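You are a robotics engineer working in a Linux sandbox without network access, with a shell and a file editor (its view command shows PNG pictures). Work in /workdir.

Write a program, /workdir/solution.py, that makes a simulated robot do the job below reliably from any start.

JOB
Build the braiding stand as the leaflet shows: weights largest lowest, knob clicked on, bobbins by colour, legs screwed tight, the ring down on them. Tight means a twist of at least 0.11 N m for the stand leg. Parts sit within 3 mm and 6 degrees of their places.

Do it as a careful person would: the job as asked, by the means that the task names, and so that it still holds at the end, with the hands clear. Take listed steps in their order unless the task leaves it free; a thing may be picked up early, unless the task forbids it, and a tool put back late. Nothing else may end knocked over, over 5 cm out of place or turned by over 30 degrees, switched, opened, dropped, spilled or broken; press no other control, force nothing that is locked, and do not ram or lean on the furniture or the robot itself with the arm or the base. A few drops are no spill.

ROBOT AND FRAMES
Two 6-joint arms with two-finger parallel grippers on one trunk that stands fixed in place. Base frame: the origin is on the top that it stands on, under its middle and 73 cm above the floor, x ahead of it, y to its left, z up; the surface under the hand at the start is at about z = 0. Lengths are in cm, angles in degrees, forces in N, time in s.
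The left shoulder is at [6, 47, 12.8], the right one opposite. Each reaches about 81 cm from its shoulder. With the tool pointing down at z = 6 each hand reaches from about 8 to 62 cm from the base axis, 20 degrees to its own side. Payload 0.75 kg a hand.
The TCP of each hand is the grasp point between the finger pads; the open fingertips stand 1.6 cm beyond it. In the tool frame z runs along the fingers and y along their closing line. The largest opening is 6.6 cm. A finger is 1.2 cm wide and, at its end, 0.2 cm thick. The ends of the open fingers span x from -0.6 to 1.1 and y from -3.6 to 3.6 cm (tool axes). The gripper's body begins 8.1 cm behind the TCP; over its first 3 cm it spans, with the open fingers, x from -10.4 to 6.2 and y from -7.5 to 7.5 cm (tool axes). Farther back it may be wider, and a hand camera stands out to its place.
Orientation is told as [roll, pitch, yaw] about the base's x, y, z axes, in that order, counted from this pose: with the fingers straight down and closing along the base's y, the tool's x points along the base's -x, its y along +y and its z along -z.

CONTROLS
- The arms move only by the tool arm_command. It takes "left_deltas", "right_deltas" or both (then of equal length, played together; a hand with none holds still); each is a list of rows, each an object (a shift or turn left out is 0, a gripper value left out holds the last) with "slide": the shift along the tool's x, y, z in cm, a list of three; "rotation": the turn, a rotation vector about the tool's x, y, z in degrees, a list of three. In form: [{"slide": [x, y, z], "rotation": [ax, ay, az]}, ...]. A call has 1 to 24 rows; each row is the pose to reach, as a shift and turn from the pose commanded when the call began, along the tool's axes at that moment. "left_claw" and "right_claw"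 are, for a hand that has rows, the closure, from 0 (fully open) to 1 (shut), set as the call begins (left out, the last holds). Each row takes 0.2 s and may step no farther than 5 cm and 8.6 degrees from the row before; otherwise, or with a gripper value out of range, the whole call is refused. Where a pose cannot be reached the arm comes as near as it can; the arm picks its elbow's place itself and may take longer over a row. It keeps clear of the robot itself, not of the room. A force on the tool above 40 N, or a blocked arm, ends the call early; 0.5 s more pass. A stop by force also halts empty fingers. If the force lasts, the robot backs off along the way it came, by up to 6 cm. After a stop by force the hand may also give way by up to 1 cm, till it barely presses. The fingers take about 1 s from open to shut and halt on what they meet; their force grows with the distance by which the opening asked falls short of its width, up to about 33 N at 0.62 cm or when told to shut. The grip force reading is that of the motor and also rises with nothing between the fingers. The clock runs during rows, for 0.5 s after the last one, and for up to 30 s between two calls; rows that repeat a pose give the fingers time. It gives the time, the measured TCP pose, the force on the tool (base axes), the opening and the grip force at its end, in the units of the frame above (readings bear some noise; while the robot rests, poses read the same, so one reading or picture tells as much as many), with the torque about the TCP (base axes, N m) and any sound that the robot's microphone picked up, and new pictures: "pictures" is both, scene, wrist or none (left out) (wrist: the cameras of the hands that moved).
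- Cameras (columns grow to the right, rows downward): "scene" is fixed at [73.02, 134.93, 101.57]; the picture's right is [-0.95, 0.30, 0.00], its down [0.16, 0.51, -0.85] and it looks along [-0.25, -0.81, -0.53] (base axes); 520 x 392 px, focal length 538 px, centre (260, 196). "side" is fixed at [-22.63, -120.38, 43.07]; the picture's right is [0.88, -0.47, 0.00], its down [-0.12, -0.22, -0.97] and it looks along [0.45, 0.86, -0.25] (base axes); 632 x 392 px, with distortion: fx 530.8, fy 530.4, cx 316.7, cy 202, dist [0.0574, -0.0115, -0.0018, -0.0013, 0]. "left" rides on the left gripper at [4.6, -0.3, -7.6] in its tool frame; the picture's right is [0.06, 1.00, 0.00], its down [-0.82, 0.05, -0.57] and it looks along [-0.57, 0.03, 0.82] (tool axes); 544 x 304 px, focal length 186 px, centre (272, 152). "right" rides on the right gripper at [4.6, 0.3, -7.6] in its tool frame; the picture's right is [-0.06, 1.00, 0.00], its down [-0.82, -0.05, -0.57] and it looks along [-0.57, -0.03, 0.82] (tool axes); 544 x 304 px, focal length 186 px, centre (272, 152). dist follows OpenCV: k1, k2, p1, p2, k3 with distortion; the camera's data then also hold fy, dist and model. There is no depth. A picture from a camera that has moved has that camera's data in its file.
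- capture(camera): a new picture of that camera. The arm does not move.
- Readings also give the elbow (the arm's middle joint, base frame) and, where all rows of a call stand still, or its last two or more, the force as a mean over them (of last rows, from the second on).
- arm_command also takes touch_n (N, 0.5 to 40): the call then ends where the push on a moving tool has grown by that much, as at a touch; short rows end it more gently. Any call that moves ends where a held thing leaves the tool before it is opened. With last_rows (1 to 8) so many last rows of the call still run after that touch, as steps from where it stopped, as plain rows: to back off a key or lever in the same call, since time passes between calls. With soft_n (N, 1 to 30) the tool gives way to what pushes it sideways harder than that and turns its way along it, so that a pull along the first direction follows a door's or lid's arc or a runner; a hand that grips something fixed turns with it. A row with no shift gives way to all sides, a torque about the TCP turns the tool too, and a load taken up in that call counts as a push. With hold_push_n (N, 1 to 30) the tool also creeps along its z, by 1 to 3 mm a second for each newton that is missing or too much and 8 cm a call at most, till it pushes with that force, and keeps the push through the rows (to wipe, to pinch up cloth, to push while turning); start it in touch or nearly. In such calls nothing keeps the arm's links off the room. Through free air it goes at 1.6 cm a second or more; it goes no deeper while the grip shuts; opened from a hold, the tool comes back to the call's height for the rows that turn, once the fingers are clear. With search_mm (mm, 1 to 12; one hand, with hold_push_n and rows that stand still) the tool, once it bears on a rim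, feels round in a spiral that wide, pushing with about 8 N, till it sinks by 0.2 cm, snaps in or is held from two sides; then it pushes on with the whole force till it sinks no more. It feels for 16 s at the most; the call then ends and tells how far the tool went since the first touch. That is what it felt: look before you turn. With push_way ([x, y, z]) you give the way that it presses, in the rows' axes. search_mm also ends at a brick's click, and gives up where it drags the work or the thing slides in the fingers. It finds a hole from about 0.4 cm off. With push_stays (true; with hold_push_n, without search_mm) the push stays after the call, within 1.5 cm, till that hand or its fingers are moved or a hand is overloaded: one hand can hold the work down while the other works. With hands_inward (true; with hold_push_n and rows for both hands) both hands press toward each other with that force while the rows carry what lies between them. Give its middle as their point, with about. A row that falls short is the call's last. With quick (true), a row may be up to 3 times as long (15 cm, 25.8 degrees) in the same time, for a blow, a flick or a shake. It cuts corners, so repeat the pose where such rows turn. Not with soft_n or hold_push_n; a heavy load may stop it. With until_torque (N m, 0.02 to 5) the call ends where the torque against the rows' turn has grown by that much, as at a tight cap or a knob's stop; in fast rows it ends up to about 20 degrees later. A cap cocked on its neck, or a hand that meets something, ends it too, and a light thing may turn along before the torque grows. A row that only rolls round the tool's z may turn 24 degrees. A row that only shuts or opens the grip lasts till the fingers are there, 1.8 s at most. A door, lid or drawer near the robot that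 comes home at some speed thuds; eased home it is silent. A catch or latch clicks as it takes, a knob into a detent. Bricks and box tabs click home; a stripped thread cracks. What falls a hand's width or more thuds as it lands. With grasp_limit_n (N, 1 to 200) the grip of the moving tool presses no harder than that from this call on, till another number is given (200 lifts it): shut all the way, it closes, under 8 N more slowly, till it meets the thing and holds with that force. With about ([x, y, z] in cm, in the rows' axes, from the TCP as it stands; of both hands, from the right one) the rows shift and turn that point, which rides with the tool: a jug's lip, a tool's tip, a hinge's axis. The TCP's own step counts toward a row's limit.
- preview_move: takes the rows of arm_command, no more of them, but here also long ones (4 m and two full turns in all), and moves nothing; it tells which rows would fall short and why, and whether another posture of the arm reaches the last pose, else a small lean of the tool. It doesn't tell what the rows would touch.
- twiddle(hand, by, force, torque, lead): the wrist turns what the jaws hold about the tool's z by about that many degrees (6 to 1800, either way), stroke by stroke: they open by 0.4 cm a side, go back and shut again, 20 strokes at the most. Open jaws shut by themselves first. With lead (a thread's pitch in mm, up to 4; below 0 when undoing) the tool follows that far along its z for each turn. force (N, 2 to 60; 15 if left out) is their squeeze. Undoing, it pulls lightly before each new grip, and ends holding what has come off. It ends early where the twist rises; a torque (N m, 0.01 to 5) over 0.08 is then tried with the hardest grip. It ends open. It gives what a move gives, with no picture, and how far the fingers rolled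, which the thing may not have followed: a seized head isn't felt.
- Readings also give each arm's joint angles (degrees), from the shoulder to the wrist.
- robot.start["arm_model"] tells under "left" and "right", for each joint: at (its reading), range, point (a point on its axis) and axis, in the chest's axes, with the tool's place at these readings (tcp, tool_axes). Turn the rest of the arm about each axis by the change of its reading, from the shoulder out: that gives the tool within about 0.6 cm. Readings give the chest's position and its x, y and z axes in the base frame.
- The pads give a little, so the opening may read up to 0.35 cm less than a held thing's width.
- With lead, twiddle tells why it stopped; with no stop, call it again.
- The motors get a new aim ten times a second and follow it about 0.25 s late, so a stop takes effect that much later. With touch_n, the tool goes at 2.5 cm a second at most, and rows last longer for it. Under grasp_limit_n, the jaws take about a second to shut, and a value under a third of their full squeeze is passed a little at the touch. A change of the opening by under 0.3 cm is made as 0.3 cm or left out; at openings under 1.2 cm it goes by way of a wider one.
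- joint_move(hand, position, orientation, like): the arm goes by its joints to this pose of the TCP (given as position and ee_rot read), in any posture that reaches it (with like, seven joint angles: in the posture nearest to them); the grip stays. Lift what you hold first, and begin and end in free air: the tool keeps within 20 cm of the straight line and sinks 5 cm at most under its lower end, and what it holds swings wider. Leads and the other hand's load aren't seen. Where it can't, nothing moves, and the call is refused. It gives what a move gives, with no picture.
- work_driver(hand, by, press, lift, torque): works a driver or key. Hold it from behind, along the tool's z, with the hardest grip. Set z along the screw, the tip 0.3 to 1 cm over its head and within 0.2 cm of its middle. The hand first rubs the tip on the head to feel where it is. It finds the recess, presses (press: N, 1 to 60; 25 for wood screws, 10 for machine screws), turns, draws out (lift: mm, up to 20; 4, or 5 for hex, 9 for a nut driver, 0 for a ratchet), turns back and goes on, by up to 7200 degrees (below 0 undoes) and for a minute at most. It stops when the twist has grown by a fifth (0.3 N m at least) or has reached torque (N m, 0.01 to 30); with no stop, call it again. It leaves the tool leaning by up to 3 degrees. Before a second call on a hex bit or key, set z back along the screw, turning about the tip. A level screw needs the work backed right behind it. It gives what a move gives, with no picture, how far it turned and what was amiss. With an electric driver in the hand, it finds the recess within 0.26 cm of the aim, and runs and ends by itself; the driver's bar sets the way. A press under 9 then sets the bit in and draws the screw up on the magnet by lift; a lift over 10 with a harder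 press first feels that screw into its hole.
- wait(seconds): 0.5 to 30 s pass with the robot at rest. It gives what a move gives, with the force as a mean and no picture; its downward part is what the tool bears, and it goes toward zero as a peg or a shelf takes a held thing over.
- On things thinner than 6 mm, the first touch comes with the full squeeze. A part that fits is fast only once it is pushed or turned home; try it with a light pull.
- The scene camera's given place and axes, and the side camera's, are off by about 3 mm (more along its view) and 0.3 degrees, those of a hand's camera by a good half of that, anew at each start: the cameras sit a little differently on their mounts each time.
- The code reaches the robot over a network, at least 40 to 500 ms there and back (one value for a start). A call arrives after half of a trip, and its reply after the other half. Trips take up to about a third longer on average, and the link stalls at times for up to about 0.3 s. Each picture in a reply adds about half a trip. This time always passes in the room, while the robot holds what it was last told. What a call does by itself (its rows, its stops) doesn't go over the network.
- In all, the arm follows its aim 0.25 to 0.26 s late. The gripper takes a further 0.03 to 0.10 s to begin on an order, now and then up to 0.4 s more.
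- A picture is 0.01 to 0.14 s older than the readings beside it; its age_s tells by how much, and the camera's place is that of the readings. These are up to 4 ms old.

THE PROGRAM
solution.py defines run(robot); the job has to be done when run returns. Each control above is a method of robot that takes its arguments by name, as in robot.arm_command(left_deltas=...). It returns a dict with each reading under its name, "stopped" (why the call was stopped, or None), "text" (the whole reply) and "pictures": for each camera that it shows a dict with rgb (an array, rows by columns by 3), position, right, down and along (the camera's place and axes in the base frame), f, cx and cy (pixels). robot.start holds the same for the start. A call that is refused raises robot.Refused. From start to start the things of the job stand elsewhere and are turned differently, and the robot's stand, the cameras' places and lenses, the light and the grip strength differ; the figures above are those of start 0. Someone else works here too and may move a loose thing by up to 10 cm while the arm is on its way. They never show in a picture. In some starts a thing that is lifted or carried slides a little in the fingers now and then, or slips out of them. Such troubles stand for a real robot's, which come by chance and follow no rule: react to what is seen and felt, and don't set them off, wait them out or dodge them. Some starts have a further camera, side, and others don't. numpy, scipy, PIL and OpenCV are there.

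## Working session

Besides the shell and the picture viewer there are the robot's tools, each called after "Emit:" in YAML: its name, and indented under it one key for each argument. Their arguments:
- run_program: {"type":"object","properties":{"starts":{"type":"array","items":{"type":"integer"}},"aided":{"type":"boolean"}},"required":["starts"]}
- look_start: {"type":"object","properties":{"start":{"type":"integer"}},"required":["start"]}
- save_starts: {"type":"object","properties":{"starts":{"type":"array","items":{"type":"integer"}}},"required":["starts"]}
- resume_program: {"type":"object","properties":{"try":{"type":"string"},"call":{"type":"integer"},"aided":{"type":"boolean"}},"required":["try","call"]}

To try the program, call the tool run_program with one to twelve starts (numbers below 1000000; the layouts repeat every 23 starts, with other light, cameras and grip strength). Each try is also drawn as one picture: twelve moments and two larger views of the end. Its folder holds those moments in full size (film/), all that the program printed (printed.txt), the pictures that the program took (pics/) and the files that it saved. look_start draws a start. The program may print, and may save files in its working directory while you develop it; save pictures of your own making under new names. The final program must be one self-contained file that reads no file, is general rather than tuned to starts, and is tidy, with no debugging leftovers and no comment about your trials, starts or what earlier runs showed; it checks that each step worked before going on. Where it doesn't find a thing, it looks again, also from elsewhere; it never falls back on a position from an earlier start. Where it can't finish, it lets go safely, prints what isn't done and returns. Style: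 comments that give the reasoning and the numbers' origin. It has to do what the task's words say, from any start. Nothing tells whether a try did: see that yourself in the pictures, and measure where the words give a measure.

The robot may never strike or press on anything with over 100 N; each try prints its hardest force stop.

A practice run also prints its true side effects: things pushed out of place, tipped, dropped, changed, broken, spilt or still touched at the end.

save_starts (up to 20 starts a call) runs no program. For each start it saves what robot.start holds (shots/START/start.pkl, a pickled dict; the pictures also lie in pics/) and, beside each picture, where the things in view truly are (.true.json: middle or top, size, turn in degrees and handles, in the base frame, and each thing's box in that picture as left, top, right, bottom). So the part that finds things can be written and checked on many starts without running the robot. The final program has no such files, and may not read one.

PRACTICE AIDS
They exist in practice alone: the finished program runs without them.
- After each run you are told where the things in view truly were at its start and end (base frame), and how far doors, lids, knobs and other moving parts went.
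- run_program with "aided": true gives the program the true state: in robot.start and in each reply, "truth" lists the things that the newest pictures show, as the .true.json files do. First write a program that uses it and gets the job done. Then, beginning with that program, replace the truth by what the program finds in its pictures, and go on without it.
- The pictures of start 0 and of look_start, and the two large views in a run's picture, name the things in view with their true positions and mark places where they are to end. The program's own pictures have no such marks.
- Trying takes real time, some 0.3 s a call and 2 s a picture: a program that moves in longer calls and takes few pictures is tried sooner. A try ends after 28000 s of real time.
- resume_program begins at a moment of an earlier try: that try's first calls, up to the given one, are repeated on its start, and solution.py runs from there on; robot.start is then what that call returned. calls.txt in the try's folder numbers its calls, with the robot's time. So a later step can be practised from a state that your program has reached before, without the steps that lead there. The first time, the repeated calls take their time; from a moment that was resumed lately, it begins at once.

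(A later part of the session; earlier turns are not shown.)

```bash
cd /workdir && wc -l src/*.py && cat src/a_head.py src/b_arm.py
```

```text
   110 src/a_head.py
   282 src/b_arm.py
   285 src/c_vision.py
   105 src/d_base.py
   124 src/e_parts.py
   274 src/f_find.py
   154 src/g_plan.py
   291 src/h_bench.py
   481 src/i_build.py
  2106 total
"""Builds the braiding stand with two soft, friction-bound arms.

Lengths are in cm and angles in degrees. A "pose" is a 4 x 4 matrix.
"""
from contextlib import suppress
from functools import cached_property
from itertools import product

import cv2
import numpy as np
from scipy.spatial.distance import cdist
from scipy.spatial.transform import Rotation

# ---------------------------------------------------------------- geometry

UP = np.array([0., 0., 1.])
TOOL_DOWN = np.diag([-1., 1., -1.])     # the tool's axes at roll = pitch = yaw = 0
norm = np.linalg.norm


def turn(vector):
    """Rotation matrix of a rotation vector."""
    return cv2.Rodrigues(np.radians(np.asarray(vector, float)))[0]


def turn_of(matrix):
    """Rotation vector of a rotation matrix."""
    return Rotation.from_matrix(matrix).as_rotvec(degrees=True)


def rot_y(angle):
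    c, s = np.cos(np.radians(angle)), np.sin(np.radians(angle))
    return np.array([[c, 0, s], [0, 1, 0], [-s, 0, c]])


def rot_z(angle):
    c, s = np.cos(np.radians(angle)), np.sin(np.radians(angle))
    return np.array([[c, -s, 0], [s, c, 0], [0, 0, 1]])


def pose(place=(0, 0, 0), axes=np.eye(3)):
    result = np.eye(4)
    result[:3, :3], result[:3, 3] = axes, place
    return result


def inverse(frame):
    return pose(-frame[:3, :3].T @ frame[:3, 3], frame[:3, :3].T)


def carry(frame, points):
    """Points given in a frame, expressed in that frame's parent."""
    return np.asarray(points, float) @ frame[:3, :3].T + frame[:3, 3]


def displaced(frame, change):
    """The frame shifted by change[:3] and turned about its own origin by change[3:]."""
    return pose(frame[:3, 3] + change[:3], turn(change[3:]) @ frame[:3, :3])


def difference(frame, reference):
    """The change that `displaced` needs to get from reference to frame."""
    return np.r_[frame[:3, 3] - reference[:3, 3], turn_of(frame[:3, :3] @ reference[:3, :3].T)]


def raised(frame, height):
    return pose(frame[:3, 3] + height * UP, frame[:3, :3])


def tool_axes(yaw, lean=0.):
    """Fingers down, closing line level, the tips leaning toward `yaw` by `lean`."""
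    return rot_z(yaw) @ rot_y(-lean) @ TOOL_DOWN


def bearing(vector):
    return np.degrees(np.arctan2(vector[1], vector[0]))


def tilt_of(frame):
    """The angle between a frame's z axis and the upright."""
    return np.degrees(np.arccos(np.clip(frame[2, 2], -1, 1)))


def heading(angle):
    return rot_z(angle)[:, 0]


def wrap(angle, period=360.):
    return (angle + period / 2) % period - period / 2


def lathe(profile, at=(0, 0, 0), sides=40):
    """Corners of an upright solid of revolution with the given (radius, height) profile."""
    angles = np.arange(sides) * 2 * np.pi / sides
    return np.vstack([np.c_[r * np.cos(angles), r * np.sin(angles), np.full(sides, z)]
                      for r, z in profile]) + at


def box(xs, ys, zs):
    return np.array([[x, y, z] for x in xs for y in ys for z in zs], float)


class Failure(Exception):
    """A step did not work, and may be tried again; the message says which."""


class GivenUp(Exception):
    """A step did not work in all its tries."""


# ---------------------------------------------------------------- the arm

class Arm:
    """Kinematics and friction-aware motion of one arm.

    Joint vectors are (waist, shoulder, elbow, forearm roll, wrist pitch, tool roll) as the motors
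    read them. The hand truly lies elsewhere; `errors` holds what Calibration has learnt of that.
    """

    LOW = np.array([-170, -100, 19, -100, 12, -168])    # inside the joint ranges, and clear of the
    HIGH = np.array([170, 67, 165, 100, 122, 168])      # stretched elbow and the straight wrist
    # Half the band in which an aim can move without its joint following, from slow ramps.
    FRICTION = np.array([.14, .75, .42, .17, .28, .08])

    def __init__(self, robot, side):
        self.robot, self.side = robot, side
        self.mirror = np.array([1, 1, 1, 1, 1, 1] if side == 'right' else [-1, 1, 1, -1, 1, -1])
        model = robot.start['arm_model'][side]
        points = np.array(model['point'])
        self.shoulder = points[1] + robot.start['chest position']
        upper = points[3] - points[1]
        self.upper = norm(upper)
        self.forearm = norm(points[5] - points[3])
        self.hand = norm(model['tcp'] - points[5])
        # The elbow is offset, so the upper arm leans by this much at a shoulder reading of zero.
        outward = heading(model['at'][0] * self.mirror[0])
        self.crook = np.degrees(np.arctan2(upper @ outward, upper[2])) - model['at'][1]
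        self.errors = np.zeros(15)
        self.heard = ''
        self.read(robot.start)
        self.mount = inverse(self.read_pose) @ camera_pose(robot.start['pictures'][side])
        self.aim = self.q.copy()
        self.aim_known = True
        self.middle = np.zeros(6)           # of each joint's friction band, as aim minus reading
        self.middle_doubt = np.full(6, .3)  # its variance
        self.load = self.held = None        # the kind of part in the fingers, and its pose in the tool

    def chain(self, q):
        """The tool's pose for these joint angles, and its derivative by them."""
        waist = rot_z(q[0])
        forearm = waist @ rot_y(q[1] + q[2])
        rolled = forearm @ rot_z(q[3])
        axes = rolled @ rot_y(q[4]) @ rot_z(q[5])
        elbow = self.shoulder + self.upper * (waist @ rot_y(q[1] + self.crook))[:, 2]
        wrist = elbow + self.forearm * forearm[:, 2]
        tcp = wrist + self.hand * axes[:, 2]
        spin = np.array([UP, waist[:, 1], waist[:, 1], forearm[:, 2], rolled[:, 1], axes[:, 2]])
        lever = tcp - np.array([self.shoulder, self.shoulder, elbow, wrist, wrist, wrist])
        return pose(tcp, axes), np.vstack([np.radians(np.cross(spin, lever)).T, spin.T])

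    def angles(self, tool):
        """Elbow-up joint angles for a pose; beyond reach, those of the stretched arm."""
        span = tool[:3, 3] - self.hand * tool[:3, 2] - self.shoulder
        a, b = self.upper, self.forearm
        bend = np.arccos(np.clip((span @ span - a * a - b * b) / (2 * a * b), -1, 1))
        lean = (np.arctan2(norm(span[:2]), span[2])
                - np.arctan2(b * np.sin(bend), a + b * np.cos(bend)))
        q = [bearing(span), np.degrees(lean) - self.crook, np.degrees(bend) + self.crook]
        rest = (rot_z(q[0]) @ rot_y(q[1] + q[2])).T @ tool[:3, :3]
        return np.array(q + [bearing(rest[:, 2]), np.degrees(np.arccos(np.clip(rest[2, 2], -1, 1))),
                             bearing([-rest[2, 0], rest[2, 1]])])

    def joint_errors(self, q, errors):
        """True minus read joint angles: an offset each, and sag that grows with the lever."""
        lever = -self.chain(q)[1][2]
        return errors[:6] + lever * np.array([0, errors[6], errors[7], 0, errors[8], 0])

    def tool(self, q=None, errors=None):
        """Where the tool truly is at these readings."""
        q = self.q if q is None else q
        errors = self.errors if errors is None else errors
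        return self.chain(q + self.joint_errors(q, errors))[0]

    def lens(self, errors=None):
        """The camera's true pose in the tool's frame."""
        return displaced(self.mount, (self.errors if errors is None else errors)[9:])

    def readings_for(self, tool):
        """The readings at which the tool truly has this pose."""
        q = self.angles(tool)
        return q - self.joint_errors(q, self.errors)

    def margin(self, tool):
        """Degrees left to the nearest joint limit at this pose; below zero it is out of reach."""
        q = self.readings_for(tool)
        return min((q - self.LOW).min(), (self.HIGH - q).min())

    def refined(self, q, read_pose):
        """Joint readings (rounded to 0.1 degree) sharpened by a finer reading of the pose."""
        at, jacobian = self.chain(q)
        weight = 1 / np.array([.012, .012, .012, .04, .04, .04])
        rows = np.vstack([jacobian * weight[:, None], np.eye(6) / .04])
        wanted = np.r_[difference(read_pose, at) * weight, np.zeros(6)]
        return q + np.linalg.lstsq(rows, wanted, rcond=None)[0]

    def read(self, reply):
        side = self.side
        axes = Rotation.from_euler('xyz', reply[side + '_ee_rot'], degrees=True).as_matrix()
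        self.read_pose = pose(reply[side + '_position'], axes @ TOOL_DOWN)
        joints = np.delete(reply[side + '_joint angles'], 2) * self.mirror
        self.q = self.refined(joints, self.read_pose)
        self.width = reply[side + '_grip_width']
        self.force = np.array(reply[side + '_contact_force'])
        self.heard += str(reply.get('heard') or '')
        self.reply = reply

    def rows_between(self, before, aim):
        """A row may step 5 cm and 8.6 degrees, or 24 degrees if it only rolls."""
        step, joints = difference(self.chain(aim)[0], self.chain(before)[0]), abs(aim - before)
        if norm(step[:3]) < 4.8 and joints.max() < 23 and (norm(step[3:]) < 8.3 or not joints[:5].any()):
            return [aim]
        half = (before + aim) / 2
        return self.rows_between(before, half) + self.rows_between(half, aim)

    def send(self, aims, **options):
        """Plays a list of joint aims in as many rows and calls as that takes."""
        rows = [row for before, aim in zip([self.aim] + aims, aims) for row in self.rows_between(before, aim)]
        while rows:
            # Rotation vectors are ambiguous at half a turn, so a call stays under that.
            count = max(1, sum(abs(row[5] - self.aim[5]) < 170 for row in rows[:24]))
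            batch, rows = rows[:count], rows[count:]
            back = inverse(self.chain(self.aim)[0])
            steps = [back @ self.chain(q)[0] for q in batch]
            deltas = [{'slide': s[:3, 3].round(4).tolist(), 'rotation': turn_of(s[:3, :3]).round(4).tolist()}
                      for s in steps]
            self.read(self.robot.arm_command(**{self.side + '_deltas': deltas}, **options))
            self.aim = batch[-1].copy()
            if 'out of reach' in self.reply['text']:
                self.aim, self.aim_known = self.q + self.middle, False
                raise Failure(f'the {self.side} arm fell short of a pose')
            if self.reply['stopped']:       # the robot then takes the measured pose as its aim
                self.aim, self.aim_known = self.q.copy(), False
                if 'until_torque' in options:
                    return
                raise Failure(f"the {self.side} arm was stopped: {self.reply['stopped']}")

    def follow(self, path, free=True):
        """Moves through a list of joint readings; `free` says that nothing is in touch.

        Each aim leads its reading by the friction in the direction of travel, so all joints set
        off together and the tool keeps to the path. Joints that stay rest mid-band.
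        """
        start, aims = self.q.copy(), []
        way = np.zeros(6)
        for before, q in zip([start] + path[:-1], path):
            way = np.where(abs(q - before) > .02, np.sign(q - before), way)
            aims.append(q + self.middle + way * self.FRICTION)
        self.send(aims)
        # The arm's weight shifts the bands as it moves, by about a degree in 50 cm.
        self.middle_doubt += (.02 * norm(self.chain(self.q)[0][:3, 3] - self.chain(start)[0][:3, 3])) ** 2
        if free:
            self.learn_bands(way, abs(self.q - start) > .2)

    def learn_bands(self, way, moved):
        """Where a joint came to rest in free air tells where its friction band now lies."""
        self.middle_doubt += .07 ** 2
        # The motors' aim scatters by about 0.07 cm at the tool, which is much for a stretched elbow.
        scatter = .07 * norm(np.linalg.pinv(self.chain(self.q)[1])[:, :3], axis=1)
        gain = moved * self.middle_doubt / (self.middle_doubt + .12 ** 2 + scatter ** 2)
        self.middle += gain * (self.aim - self.q - way * self.FRICTION - self.middle)
        self.middle_doubt *= 1 - gain

    def relax(self):
        """Takes the push off whatever the tool touches."""
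        self.send([self.q + self.middle] * 2)

    def renew_aim(self):
        """After a stop the robot's aim is known only roughly; joint_move gives it an exact one."""
        if not self.aim_known:
            self.aim = self.q + self.middle
            at = self.chain(self.aim)[0]
            angles = Rotation.from_matrix(at[:3, :3] @ TOOL_DOWN).as_euler('xyz', degrees=True)
            with suppress(self.robot.Refused):
                self.read(self.robot.joint_move(hand=self.side, position=at[:3, 3].tolist(),
                                                orientation=angles.tolist(),
                                                like=self.reply[self.side + '_joint angles']))
                self.aim_known = True

    def tour(self, stops, pace=3.5, free=True):
        """Moves through joint readings at up to `pace` cm a row, easing in and out."""
        fine = np.vstack([np.linspace(a, b, 6, endpoint=False) for a, b in zip([self.q] + stops, stops)]
                         + stops[-1:])
        poses = [self.chain(q)[0] for q in fine]
        steps = np.array([difference(b, a) for a, b in zip(poses, poses[1:])])
        rows = np.maximum(norm(steps[:, :3], axis=1) / pace, norm(steps[:, 3:], axis=1) / 7.5)
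        rows = np.r_[0, np.cumsum(rows + 1e-6)]
        count = int(rows[-1] * np.pi / 2) + 1       # the easing's peak speed is pi / 2 of its mean
        times = rows[-1] * (1 - np.cos(np.pi * np.arange(1, count + 1) / count)) / 2
        self.follow(list(np.array([np.interp(times, rows, joint) for joint in fine.T]).T), free)

    def straight(self, goal, pace=2., free=True):
        start = self.tool()
        change = difference(goal, start)
        self.tour([self.readings_for(displaced(start, change * t)) for t in (.25, .5, .75, 1)], pace, free)

    def slopes_at(self, point):
        """Where a point of the tool is, and how it and the tool's yaw change with each joint."""
        tool, jacobian = self.tool(), self.chain(self.q + self.joint_errors(self.q, self.errors))[1]
        swing = np.radians(np.cross(jacobian[3:].T, tool[:3, :3] @ point)).T
        return carry(tool, point), np.vstack([jacobian[:3] + swing, jacobian[5]])

    def nudge(self, rise, free=False):
        """Raises or lowers the tool by the shoulder alone: the other joints stick, so it cannot stray."""
        change = rise / self.chain(self.q)[1][2, 1]
        way, start, aim = np.sign(change), self.q[1], self.aim.copy()
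        edge = self.q[1] + self.middle[1] + way * self.FRICTION[1]
        aim[1] = way * max(way * edge, way * aim[1]) + change
        self.send(list(np.linspace(self.aim, aim, 3 + int(abs(aim[1] - self.aim[1]) / .4))[1:]))
        if free and abs(self.q[1] - start) > .2:
            self.learn_bands(way, np.eye(6)[1])

    def dither(self, change):
        """Shakes the wrist's three joints to rest at changed readings.

        From rest these joints stick and then jump by half a degree. A dying shake lands within
        0.15 degrees instead, and mid-band, where they stay put while the shoulder moves.
        """
        wrist = np.array([0, 0, 0, 1, 1, .5])
        waist, middle = self.q[0], self.q + np.r_[0, 0, 0, change] + self.middle
        self.send([middle + wrist * swing for swing in (1.2, 1.2, -.9, -.9, .6, .6, -.35, -.35, 0)])
        # The waist should have stayed; if it crept along, its aim lay beyond its band.
        crept = np.sign(self.q[0] - waist) * (abs(self.q[0] - waist) > .08)
        self.middle_doubt[0] += (self.q[0] - waist) ** 2
        self.learn_bands(crept * np.eye(6)[0], np.array([abs(crept), 0, 1, 1, 1, 1]))

    def poise(self, goal, point, gap, slack):
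        """Hovers `gap` over a goal, so that a nudge down lands a point of the tool within `slack`."""
        target, shaken, coarse = carry(goal, point), False, 0
        for round_ in range(14):
            here, slopes = self.slopes_at(point)
            over = here[2] - target[2]
            miss = (target - here + slopes[:3, 1] / slopes[2, 1] * over)[:2]
            log('   poise %.2f %.2f' % (norm(miss), over))  #D
            if max(norm(miss), norm(difference(goal, self.tool())[3:5]) / 8) > .4 + .1 * coarse:
                self.follow([self.readings_for(goal) + np.eye(6)[1] * gap / slopes[2, 1]])
                shaken, coarse = False, coarse + 1
            elif not -.3 < over - gap < .4:
                self.nudge(gap - over, free=True)
            elif norm(miss) > slack + .012 * round_ or not shaken:
                yaw = difference(goal, self.tool())[5]
                self.dither(np.linalg.solve(slopes[[0, 1, 3], 3:], [*miss, yaw]).clip(-4, 4))
                shaken = True
            else:
                return

    def sink(self, point, height):
        """Nudges down till a point of the tool is under a height or bears on something.

        Two nudges without headway press with about 10 N; a part slides in the fingers at 20 N.
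        """
        level, stalls = self.slopes_at(point)[0][2], 0
        while level > height and stalls < 2:
            self.nudge(-.3)
            before, level = level, self.slopes_at(point)[0][2]
            stalls = 2 if self.force[2] > 20 else stalls + 1 if before - level < .07 else 0
            log('   sink %.2f F %.0f' % (level, self.force[2]))  #D
        return level <= height

    def press(self, force):
        """Presses harder, some 4 N a nudge, till a catch snaps or the force is reached."""
        with suppress(Failure):     # the robot's own stop at 40 N may end it too
            for _ in range(8):
                if 'snap' not in self.heard and self.force[2] < force:
                    self.nudge(-.3)
                    log('   press', self.tool()[2, 3], self.force, self.heard)  #D

    def grip(self, width):
        """Opens or shuts to a width; zero squeezes with the full force."""
        width = min(width, OPEN)
        if abs(self.width - width) > .15 or width == 0:
            rows = 3 + int(abs(self.width - width) * .8)
            self.send([self.aim] * rows, **{self.side + '_claw': 1 - width / OPEN})

    def has_lost_load(self):
        return self.width < self.load.width - .9 or 'left the tool' in str(self.reply['stopped'])

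    def look(self):
        picture = self.robot.capture(camera=self.side)['pictures'][self.side]
        self.q = self.refined(self.q, camera_pose(picture) @ inverse(self.mount))
        return View(picture, self)
```

```bash
cd /workdir && cat src/c_vision.py src/d_base.py
```

```text
# ---------------------------------------------------------------- seeing

OPEN = 6.6      # the fingers' largest opening
TIP = 1.6       # the fingertips beyond the TCP
GAMMA = 2.2     # of the pictures' encoding

# Directions in log colour. Ratios of channels hardly change with shade or exposure.
BRIGHT = np.ones(3) / 3
REDDER = np.array([1., -1., 0.])    # legs and red marks against wood
WARMER = np.array([1., 0., -1.])    # brass against wood, wood against steel
WOODEN = (REDDER + WARMER) / 2      # wood against the green table, also where the sun bleaches it
GREYER = np.array([.5, -1., .5])    # paper and dark plastic against the green table
ANY = np.zeros(3)                   # any change, where the background is not known


def camera_pose(picture):
    axes = np.c_[picture['right'], picture['down'], picture['along']]
    return pose(picture['position'], Rotation.from_matrix(axes).as_matrix())


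def grid(height, xs=(-4, 74), ys=(-70, 56), step=.5):
    """A level grid of places; by default all of the table that the arms can reach."""
    x, y = np.meshgrid(np.arange(*xs, step), np.arange(*ys, step), indexing='ij')
    return np.dstack([x, y, np.full(x.shape, height)])


def finger_solids(width):
    """Blade and knuckle of both fingers in the tool's frame, traced in the hand's own pictures."""
    blade = np.vstack([box((-.65, .65), (0, .25), (TIP + .1,)), box((-1.75, 1.75), (2.3,), (-3.5,)),
                       box((-2.2, 2.8), (.25,), (-5,)), box((-2,), (.3, 2.6), (-7,))])
    knuckle = box((1, 2.9), (.25, 2.7), (-5.05, -7))
    return [(solid + [0, width / 2, 0]) * [1, sign, 1] for solid in (blade, knuckle) for sign in (-1, 1)]


def in_front(frame, corners):
    """The corners of what is left of a convex solid when it is cut off 1.5 cm before the camera."""
    depth = carry(frame, corners)[:, 2] - 1.5
    front = depth > 0
    share = (depth[front, None] / (depth[front, None] - depth[~front]))[..., None]
    cuts = corners[front, None] + share * (corners[~front] - corners[front, None])
    return np.vstack([corners[front], cuts.reshape(-1, 3)])


class Piece:
    """A convex solid, or a flat mark on one, whose outline a picture should show.

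    `colour` is the direction in log colour that is higher inside than outside, by `least` or more;
    without it the piece only hides others. `trust` weighs its edge points.
    """

    def __init__(self, corners, colour=None, least=.08, trust=1., layer=0, fine=False, facing=0):
        self.corners, self.colour, self.least, self.trust = corners, colour, least, trust
        self.layer = layer      # -1: lies under all else, 0: ordered by distance, 1: a mark on top
        self.fine = fine        # too close to another edge to be told from it at a distance
        self.facing = facing    # a mark shows only from above (1) or from below (-1)
        self.middle = corners.mean(0)


class View:
    """A hand camera's picture, with the arm's readings at that moment."""

    def __init__(self, picture, arm):
        self.arm, self.q, self.width = arm, arm.q.copy(), arm.width
        self.rgb, self.focal = picture['rgb'], picture['f']
        self.centre = np.array([picture['cx'], picture['cy']]) - .5
        self.log = np.log(self.rgb.astype(np.float32) + 10)     # the offset tames noise in the dark
        self.hidden = np.zeros(self.rgb.shape[:2], np.uint8)
        for solid in finger_solids(arm.width):
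            self.paint(self.hidden, carry(inverse(arm.lens()), solid), 4)
        self.fingers = self.hidden.copy()
        if arm.load:
            self.hide(arm.load, arm.tool() @ arm.held, 7)

    @property
    def camera(self):
        return self.arm.tool(self.q) @ self.arm.lens()

    def pixels(self, points):
        """Pixel places of points in the camera's frame."""
        return points[..., :2] / np.maximum(points[..., 2:], .3) * self.focal + self.centre

    def span(self, length, place):
        """A length at a place in the room, in pixels; at least 2."""
        return max(2, length * self.focal / norm(place - self.camera[:3, 3]))

    def has_in_sight(self, place, radius):
        """Whether a level circle lies in the picture, clear of the fingers and near enough to be told."""
        return self.colours(lathe([(radius, 0)], place, 8)[None])[1].all() and norm(self.camera[:3, 3] - place) < 45

    def paint(self, mask, corners, margin):
        """Marks a convex solid, given in the camera's frame, in a mask."""
        corners = in_front(np.eye(4), corners)
        if len(corners) > 2:
            hull = cv2.convexHull(self.pixels(corners).clip(-5e3, 5e3).round().astype(np.int32))
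            cv2.fillConvexPoly(mask, hull, 1)
            cv2.polylines(mask, [hull], True, 1, 2 * margin)

    def shows(self, pixels, hidden=None):
        """Which of these pixels lie in the picture and clear of the fingers."""
        hidden = self.hidden if hidden is None else hidden
        at = pixels.round().astype(int)
        inside = ((at > 1) & (at < np.array(hidden.shape[::-1]) - 2)).all(-1)
        inside[inside] = hidden[at[inside][:, 1], at[inside][:, 0]] == 0
        return inside

    def sample(self, pixels):
        """Log colours at a two-dimensional array of pixel places."""
        return cv2.remap(self.log, pixels.astype(np.float32), None, cv2.INTER_LINEAR,
                         borderMode=cv2.BORDER_REPLICATE)

    def colours(self, points):
        """Log colours at a two-dimensional array of places in the room, and which are in sight."""
        seen = carry(inverse(self.camera), points)
        pixels = self.pixels(seen).clip(-9, 9999)
        return self.sample(pixels), self.shows(pixels) & (seen[..., 2] > .5)

    @cached_property
    def table(self):
        """The table's log colour: that of the greener half of the ground in sight."""
        ground, seen = self.colours(grid(0, (5, 55), (-55, 45), 1.))
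        ground = ground[seen] if seen.any() else np.zeros((1, 3))
        return np.median(ground[ground @ REDDER <= np.median(ground @ REDDER)], axis=0)

    def tints(self, points):
        """Like `colours`, but counted from the table's colour."""
        colours, seen = self.colours(points)
        return colours - self.table, seen

    @cached_property
    def bare(self):
        """A mask of the pixels that show bare table."""
        tints = cv2.GaussianBlur(self.log, (0, 0), 1) - self.table
        return (tints @ GREYER < .06) & (abs(tints @ WARMER) < .13)

    def is_bare(self, place):
        """Whether bare table shows all around a place that is in sight."""
        column, row = self.pixels(carry(inverse(self.camera), place)).round().astype(int)
        return self.bare[row - 2:row + 3, column - 2:column + 3].all()

    def outline(self, frame, corners, gap):
        """Points `gap` pixels apart on a convex solid's outline, and the outward normals there."""
        corners = in_front(frame, corners)
        seen = carry(frame, corners)
        if len(corners) < 3:
            return np.zeros((0, 3)), np.zeros((0, 2))
        pixels = self.pixels(seen)
        a = cv2.convexHull(pixels.astype(np.float32), returnPoints=False)[:, 0]
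        b = np.roll(a, -1)
        sides = pixels[b] - pixels[a]
        lengths = norm(sides, axis=1) + 1e-9
        ends = np.r_[0, np.cumsum(lengths)]
        along = np.arange(gap / 2, ends[-1], gap)
        k = np.searchsorted(ends, along) - 1
        t = (along - ends[k]) / lengths[k]
        t = t * seen[a[k], 2] / (t * seen[a[k], 2] + (1 - t) * seen[b[k], 2])   # undo perspective
        points = corners[a[k]] + (corners[b[k]] - corners[a[k]]) * t[:, None]
        return points, np.c_[sides[k, 1], -sides[k, 0]] / lengths[k, None]

    def edges(self, pixels, normals, colours, reach):
        """Offset along each normal of the best colour step within reach, and that step's size."""
        offsets = np.arange(-reach - 3, reach + 3.01, .5)
        line = pixels[:, None] + normals[:, None] * offsets[None, :, None]
        aside = .8 * np.c_[-normals[:, 1], normals[:, 0]][:, None]
        # A lens blurs light, not its logarithm: only in linear light does an edge stay in its place.
        light = np.exp(GAMMA * (self.sample(line + aside) + self.sample(line - aside)) / 2)
        profile = light / light.mean(1, keepdims=True) / GAMMA
        taps = np.arange(-6, 7) * .5
        kernel = -taps * np.exp(-(taps / .9) ** 2 / 2)
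        step = cv2.filter2D(profile, -1, kernel[None] / kernel[kernel > 0].sum())[:, 5:-5]
        step = np.where(colours.any(1)[:, None], (step * colours[:, None]).sum(2), norm(step, axis=2))
        offsets = offsets[6:-6]
        left, mid, right = step[:, :-2], step[:, 1:-1], step[:, 2:]
        score = np.where((mid > left) & (mid >= right), mid * np.exp(-.7 * (offsets / reach) ** 2), 0)
        best = np.arange(len(pixels)), score.argmax(1)
        a, b, c = left[best], mid[best], right[best]
        peak = offsets[best[1]] + (.25 * (a - c) / np.minimum(a - 2 * b + c, -1e-6)).clip(-.5, .5)
        return peak, np.where(score[best] > 0, b, 0)

    def visible(self, frame, pieces, hidden):
        """The pieces' outline points that are in sight, their normals, and the piece of each."""
        hidden, found = hidden.copy(), []
        for k in sorted(range(len(pieces)), key=lambda k: (-pieces[k].layer, norm(carry(frame, pieces[k].middle)))):
            piece, ray = pieces[k], carry(frame, pieces[k].middle)
            turned_away = piece.facing and piece.facing * frame[:3, 2] @ ray > -.25 * norm(ray)
            if piece.colour is not None and not turned_away:
                points, normals = self.outline(frame, piece.corners, 2.)
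                keep = self.shows(self.pixels(carry(frame, points)), hidden)
                found.append((points[keep], normals[keep], np.full(keep.sum(), k)))
            if piece.layer == 0:
                self.paint(hidden, carry(frame, piece.corners), 2)
        return (np.concatenate(column) for column in zip(*found))

    @cached_property
    def creases(self):
        """For each of eight directions, from 0 to 1, how plainly an edge crosses it at each pixel."""
        right, down = (cv2.Sobel(self.log, -1, *order) / 8 for order in ((1, 0), (0, 1)))
        slopes = np.array([norm(right * x + down * y, axis=2) for x, y, _ in map(heading, np.arange(8) * 22.5)])
        return ramp(slopes - np.roll(slopes, 4, axis=0), 0, .15) * (self.hidden == 0)

    def sweep(self, frame, pieces, reach):
        """Slides a model from a frame in the room across the picture by up to `reach` cm.

        Gives the best score, and the frame that has it.
        """
        frame = inverse(self.camera) @ frame
        points, normals, _ = self.visible(frame, pieces, self.hidden)
        scale = self.focal / max(frame[2, 3], 5)
        steps = np.arange(-int(reach * scale), reach * scale, dtype=int)
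        shifts = np.stack(np.meshgrid(steps, steps), -1).reshape(-1, 1, 2)
        at = (self.pixels(carry(frame, points)).round().astype(int) + shifts).clip(0, np.array(self.hidden.shape[::-1]) - 1)
        ways = np.round(bearing(normals.T) / 22.5).astype(int) % 8
        scores = (self.creases[ways, at[..., 1], at[..., 0]] - .3).sum(1)
        return scores.max(), self.camera @ pose((*shifts[scores.argmax(), 0] / scale, 0)) @ frame

    def match(self, frame, pieces, reach, hidden):
        """Pairs the pieces' visible outline points with edges of the picture."""
        points, normals, which = self.visible(frame, pieces, hidden)
        pixels = self.pixels(carry(frame, points))
        if not len(points):
            return points, normals, pixels, which, np.zeros(0)
        colours = np.array([np.zeros(3) if p.colour is None else p.colour for p in pieces])
        offsets, steps = self.edges(pixels, normals, colours[which], reach)
        trust = np.array([p.trust for p in pieces])[which]
        trust[steps < np.array([p.least for p in pieces])[which]] = 0
        return points, normals, pixels + normals * offsets[:, None], which, trust

    def fit(self, pieces, guess, spread, reaches, hidden=None, start=None):
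        """Moves a model, from a guess in the camera's frame, till its outlines lie on edges.

        `spread` is the guess's covariance; `reaches` are the search distances in pixels, round by
        round. Neighbouring edge points share their errors, so each counts as good to only 0.8 px.
        """
        hidden = self.hidden if hidden is None else hidden
        prior, frame = np.linalg.inv(spread), guess if start is None else start
        for reach in reaches:
            points, normals, targets, which, trust = self.match(frame, pieces, reach, hidden)
            scale = max(.8, reach * .3)
            for _ in range(3):
                seen = carry(frame, points)
                miss = ((targets - self.pixels(seen)) * normals).sum(1)
                depth = seen[:, 2:]
                slope = self.focal / depth * np.c_[normals, -(normals * seen[:, :2]).sum(1) / depth[:, 0]]
                rows = np.c_[slope, np.radians(np.cross(seen - frame[:3, 3], slope))]
                weight = trust / (1 + (miss / scale) ** 2) ** 2 / scale ** 2
                information = rows.T @ (rows * weight[:, None]) + prior
                pull = rows.T @ (miss * weight) - prior @ difference(frame, guess)
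                frame = displaced(frame, np.linalg.solve(information, pull))
        return Fit(frame, np.linalg.inv(information), which, (trust > 0) & (abs(miss) < 1.2))

    def fit_placed(self, pieces, guess, spread, reaches, aside=(0, 0, 0)):
        """Like `fit`, but all in the room's frame; the search starts `aside` of the guess."""
        camera = self.camera
        back, axes = inverse(camera), np.kron(np.eye(2), camera[:3, :3])
        fit = self.fit(pieces, back @ guess, axes.T @ spread @ axes, reaches, start=back @ pose(aside) @ guess)
        return Fit(camera @ fit.frame, axes @ fit.spread @ axes.T, fit.which, fit.good)

    def hide(self, kind, frame, margin):
        """Leaves a part's pixels out of all later fits."""
        self.paint(self.hidden, carry(inverse(self.camera) @ frame, kind.points), margin)


class Fit:
    """A model's pose, that pose's covariance, and how well the picture bears it out."""

    def __init__(self, frame, spread, which, good):
        self.frame, self.spread, self.which, self.good = frame, spread, which, good
        self.count = int(good.sum())

    def share(self, pieces=None):
        """The part of the (chosen) pieces' visible outline that lies on an edge."""
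        good = self.good if pieces is None else self.good[np.isin(self.which, pieces)]
        return good.sum() / (len(good) + 4)

    def merit(self):
        """Ranks unlike models: a plain one that fits a part of a thing explains fewer of its edges."""
        return self.count * self.share() ** 2


def spread_of(shift, tilt, axes=np.eye(3)):
    """Covariance of a pose whose errors along and about the given axes have these sizes."""
    root = np.zeros((6, 6))
    root[:3, :3], root[3:, 3:] = axes * shift, axes * tilt
    return root @ root.T


# ---------------------------------------------------------------- the base as a calibration target

# Sizes of the kit, measured in the hand cameras' pictures. The base's frame has its origin on the
# table under the rod, and the red triangle on its -y side.
BOARD, BOARD_TOP = 11.5, 2.2
ROD_TOP, PIN_TOP, STUD_TOP = 8.2, 4.4, 3.6
STUDS = np.array([[4, -4], [4, 4], [-4, 4], [-4, -4]], float)
PINS = np.array([rot_z(90 * k)[:2, :2] @ at for k in range(4) for at in ([3.1, -9.21], [9.21, -3.1])])
PIN_COLOURS = ['yellow', 'blue', 'green', 'red'] * 2    # the leaflet, anticlockwise from the triangle


def peg(radius, top, at, bottom=BOARD_TOP):
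    return lathe([(radius, bottom), (radius, top - .1), (radius - .1, top)], (*at, 0), 16)


def base_pieces(seated=()):
    """The base's outlines; the parts that are seated on it, as (kind, place), hide some of them."""
    def covered(at):
        return max([place[2] + kind.height for kind, place in seated
                    if norm(place[:2] - at) < 1 and kind is not RING], default=BOARD_TOP)

    board = np.vstack([box((-r, r), (-r, r), zs)
                       for r, zs in ((BOARD - .2, (0, BOARD_TOP)), (BOARD, (.2, BOARD_TOP - .2)))])
    pegs = ([(.39, ROD_TOP, (0, 0), -.5 * WARMER - .6 * BRIGHT)]
            + [(.25, PIN_TOP, at, .6 * WARMER - .5 * BRIGHT) for at in PINS]
            + [(.37, STUD_TOP, at, -WARMER) for at in STUDS])
    return ([Piece(board, WOODEN, .06, trust=.5, layer=-1)]
            + [Piece(lathe([(kind.radius + .1, 0), (kind.radius + .1, kind.height)], place))
               for kind, place in seated]
            + [Piece(peg(radius, top, at, covered(at)), colour)
               for radius, top, at, colour in pegs if covered(at) < top - .5])


class Calibration:
    """A Kalman filter for both arms' reading errors and the base's place, fed by views of the base.

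    The state holds the 15 errors of each arm (6 joint offsets, 3 sags, 6 for the camera's mount),
    then x, y and yaw of the base.
    """

    ARM_DOUBT = np.r_[[2.5] * 6, [.7] * 3, [.2] * 3, [.2] * 3]      # as the robot's data sheet has it
    ARM_DRIFT = np.r_[[.01] * 6, np.zeros(9)]
    VIEW_NOISE = np.diag(np.r_[[.03] * 3, [.08] * 3] ** 2)          # what the error model leaves over

    def __init__(self, arms):
        self.slots = {arm: slice(15 * k, 15 * k + 15) for k, arm in enumerate(arms)}
        self.state = np.zeros(33)
        self.spread = np.diag(np.r_[self.ARM_DOUBT, self.ARM_DOUBT, 1, 1, 1] ** 2)
        for arm, slot in self.slots.items():
            arm.errors = self.state[slot]       # a view into the state, so the arms stay up to date

    @property
    def base(self):
        return self.base_pose(self.state)

    @staticmethod
    def base_pose(state):
        return pose((state[30], state[31], 0), rot_z(state[32]))

    def set_base(self, place, doubt):
        """Starts afresh from a rough (x, y, yaw) that is good to about `doubt` cm."""
        self.state[30:] = place
        self.spread[30:], self.spread[:, 30:] = 0, 0
        self.spread[30:, 30:] = np.diag([doubt, doubt, 3 * doubt]) ** 2

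    def loosen(self, doubt):
        """The base stands loose: a touch may have shifted it by about this much."""
        self.spread[30:, 30:] += np.diag([doubt, doubt, 4 * doubt]) ** 2

    def seen_from(self, view, state):
        errors = state[self.slots[view.arm]]
        return inverse(view.arm.tool(view.q, errors) @ view.arm.lens(errors)) @ self.base_pose(state)

    def slopes(self, function):
        """A pose that depends on the state, and its derivative by the state."""
        now = function(self.state)
        return now, np.array([difference(function(self.state + step), now) / .01
                              for step in .01 * np.eye(33)]).T

    def observe(self, view, pieces, hidden=None, start=None):
        """Fits the base in a view and learns from it; tells whether the picture agrees."""
        guess, slopes = self.slopes(lambda state: self.seen_from(view, state))
        expected = slopes @ self.spread @ slopes.T + self.VIEW_NOISE
        # Search as far as the base's corners can be off. Thin pegs only help once the board is near.
        doubt = np.sqrt(np.trace(expected[:3, :3])) + .2 * np.sqrt(np.trace(expected[3:, 3:]))
        reach = 2 * doubt * view.focal / norm(guess[:3, 3])
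        rough = [r for r in (20, 14, 10) if r < 1.5 * reach]
        if rough:
            board = pieces[:1] + [piece for piece in pieces if piece.colour is None]
            start = view.fit(board, guess, expected, rough, hidden, start).frame
        fit = view.fit(pieces, guess, expected, (6, 4, 3, 2, 2), hidden, start)
        log('  base %.2f %d' % (fit.share(), fit.count), difference(fit.frame, guess))  #D
        if fit.count < 60 or fit.share() < .55:
            # From right above, the board's rim blurs into its shadow; then the pegs have to vouch for it.
            return fit.share(range(1, len(pieces))) > .5 and norm(difference(fit.frame, guess)[:3]) < .3
        gain = self.spread @ slopes.T @ np.linalg.inv(expected)
        change = gain @ difference(fit.frame, guess)
        self.state += change
        self.spread += gain @ (fit.spread - expected) @ gain.T
        # Linearising over a large correction is off by some 5 % of it; that much is left open.
        drift = np.r_[self.ARM_DRIFT, self.ARM_DRIFT, .005, .005, .01]
        self.spread = (self.spread + self.spread.T) / 2 + np.diag((.05 * change) ** 2 + drift ** 2)
        return True
```

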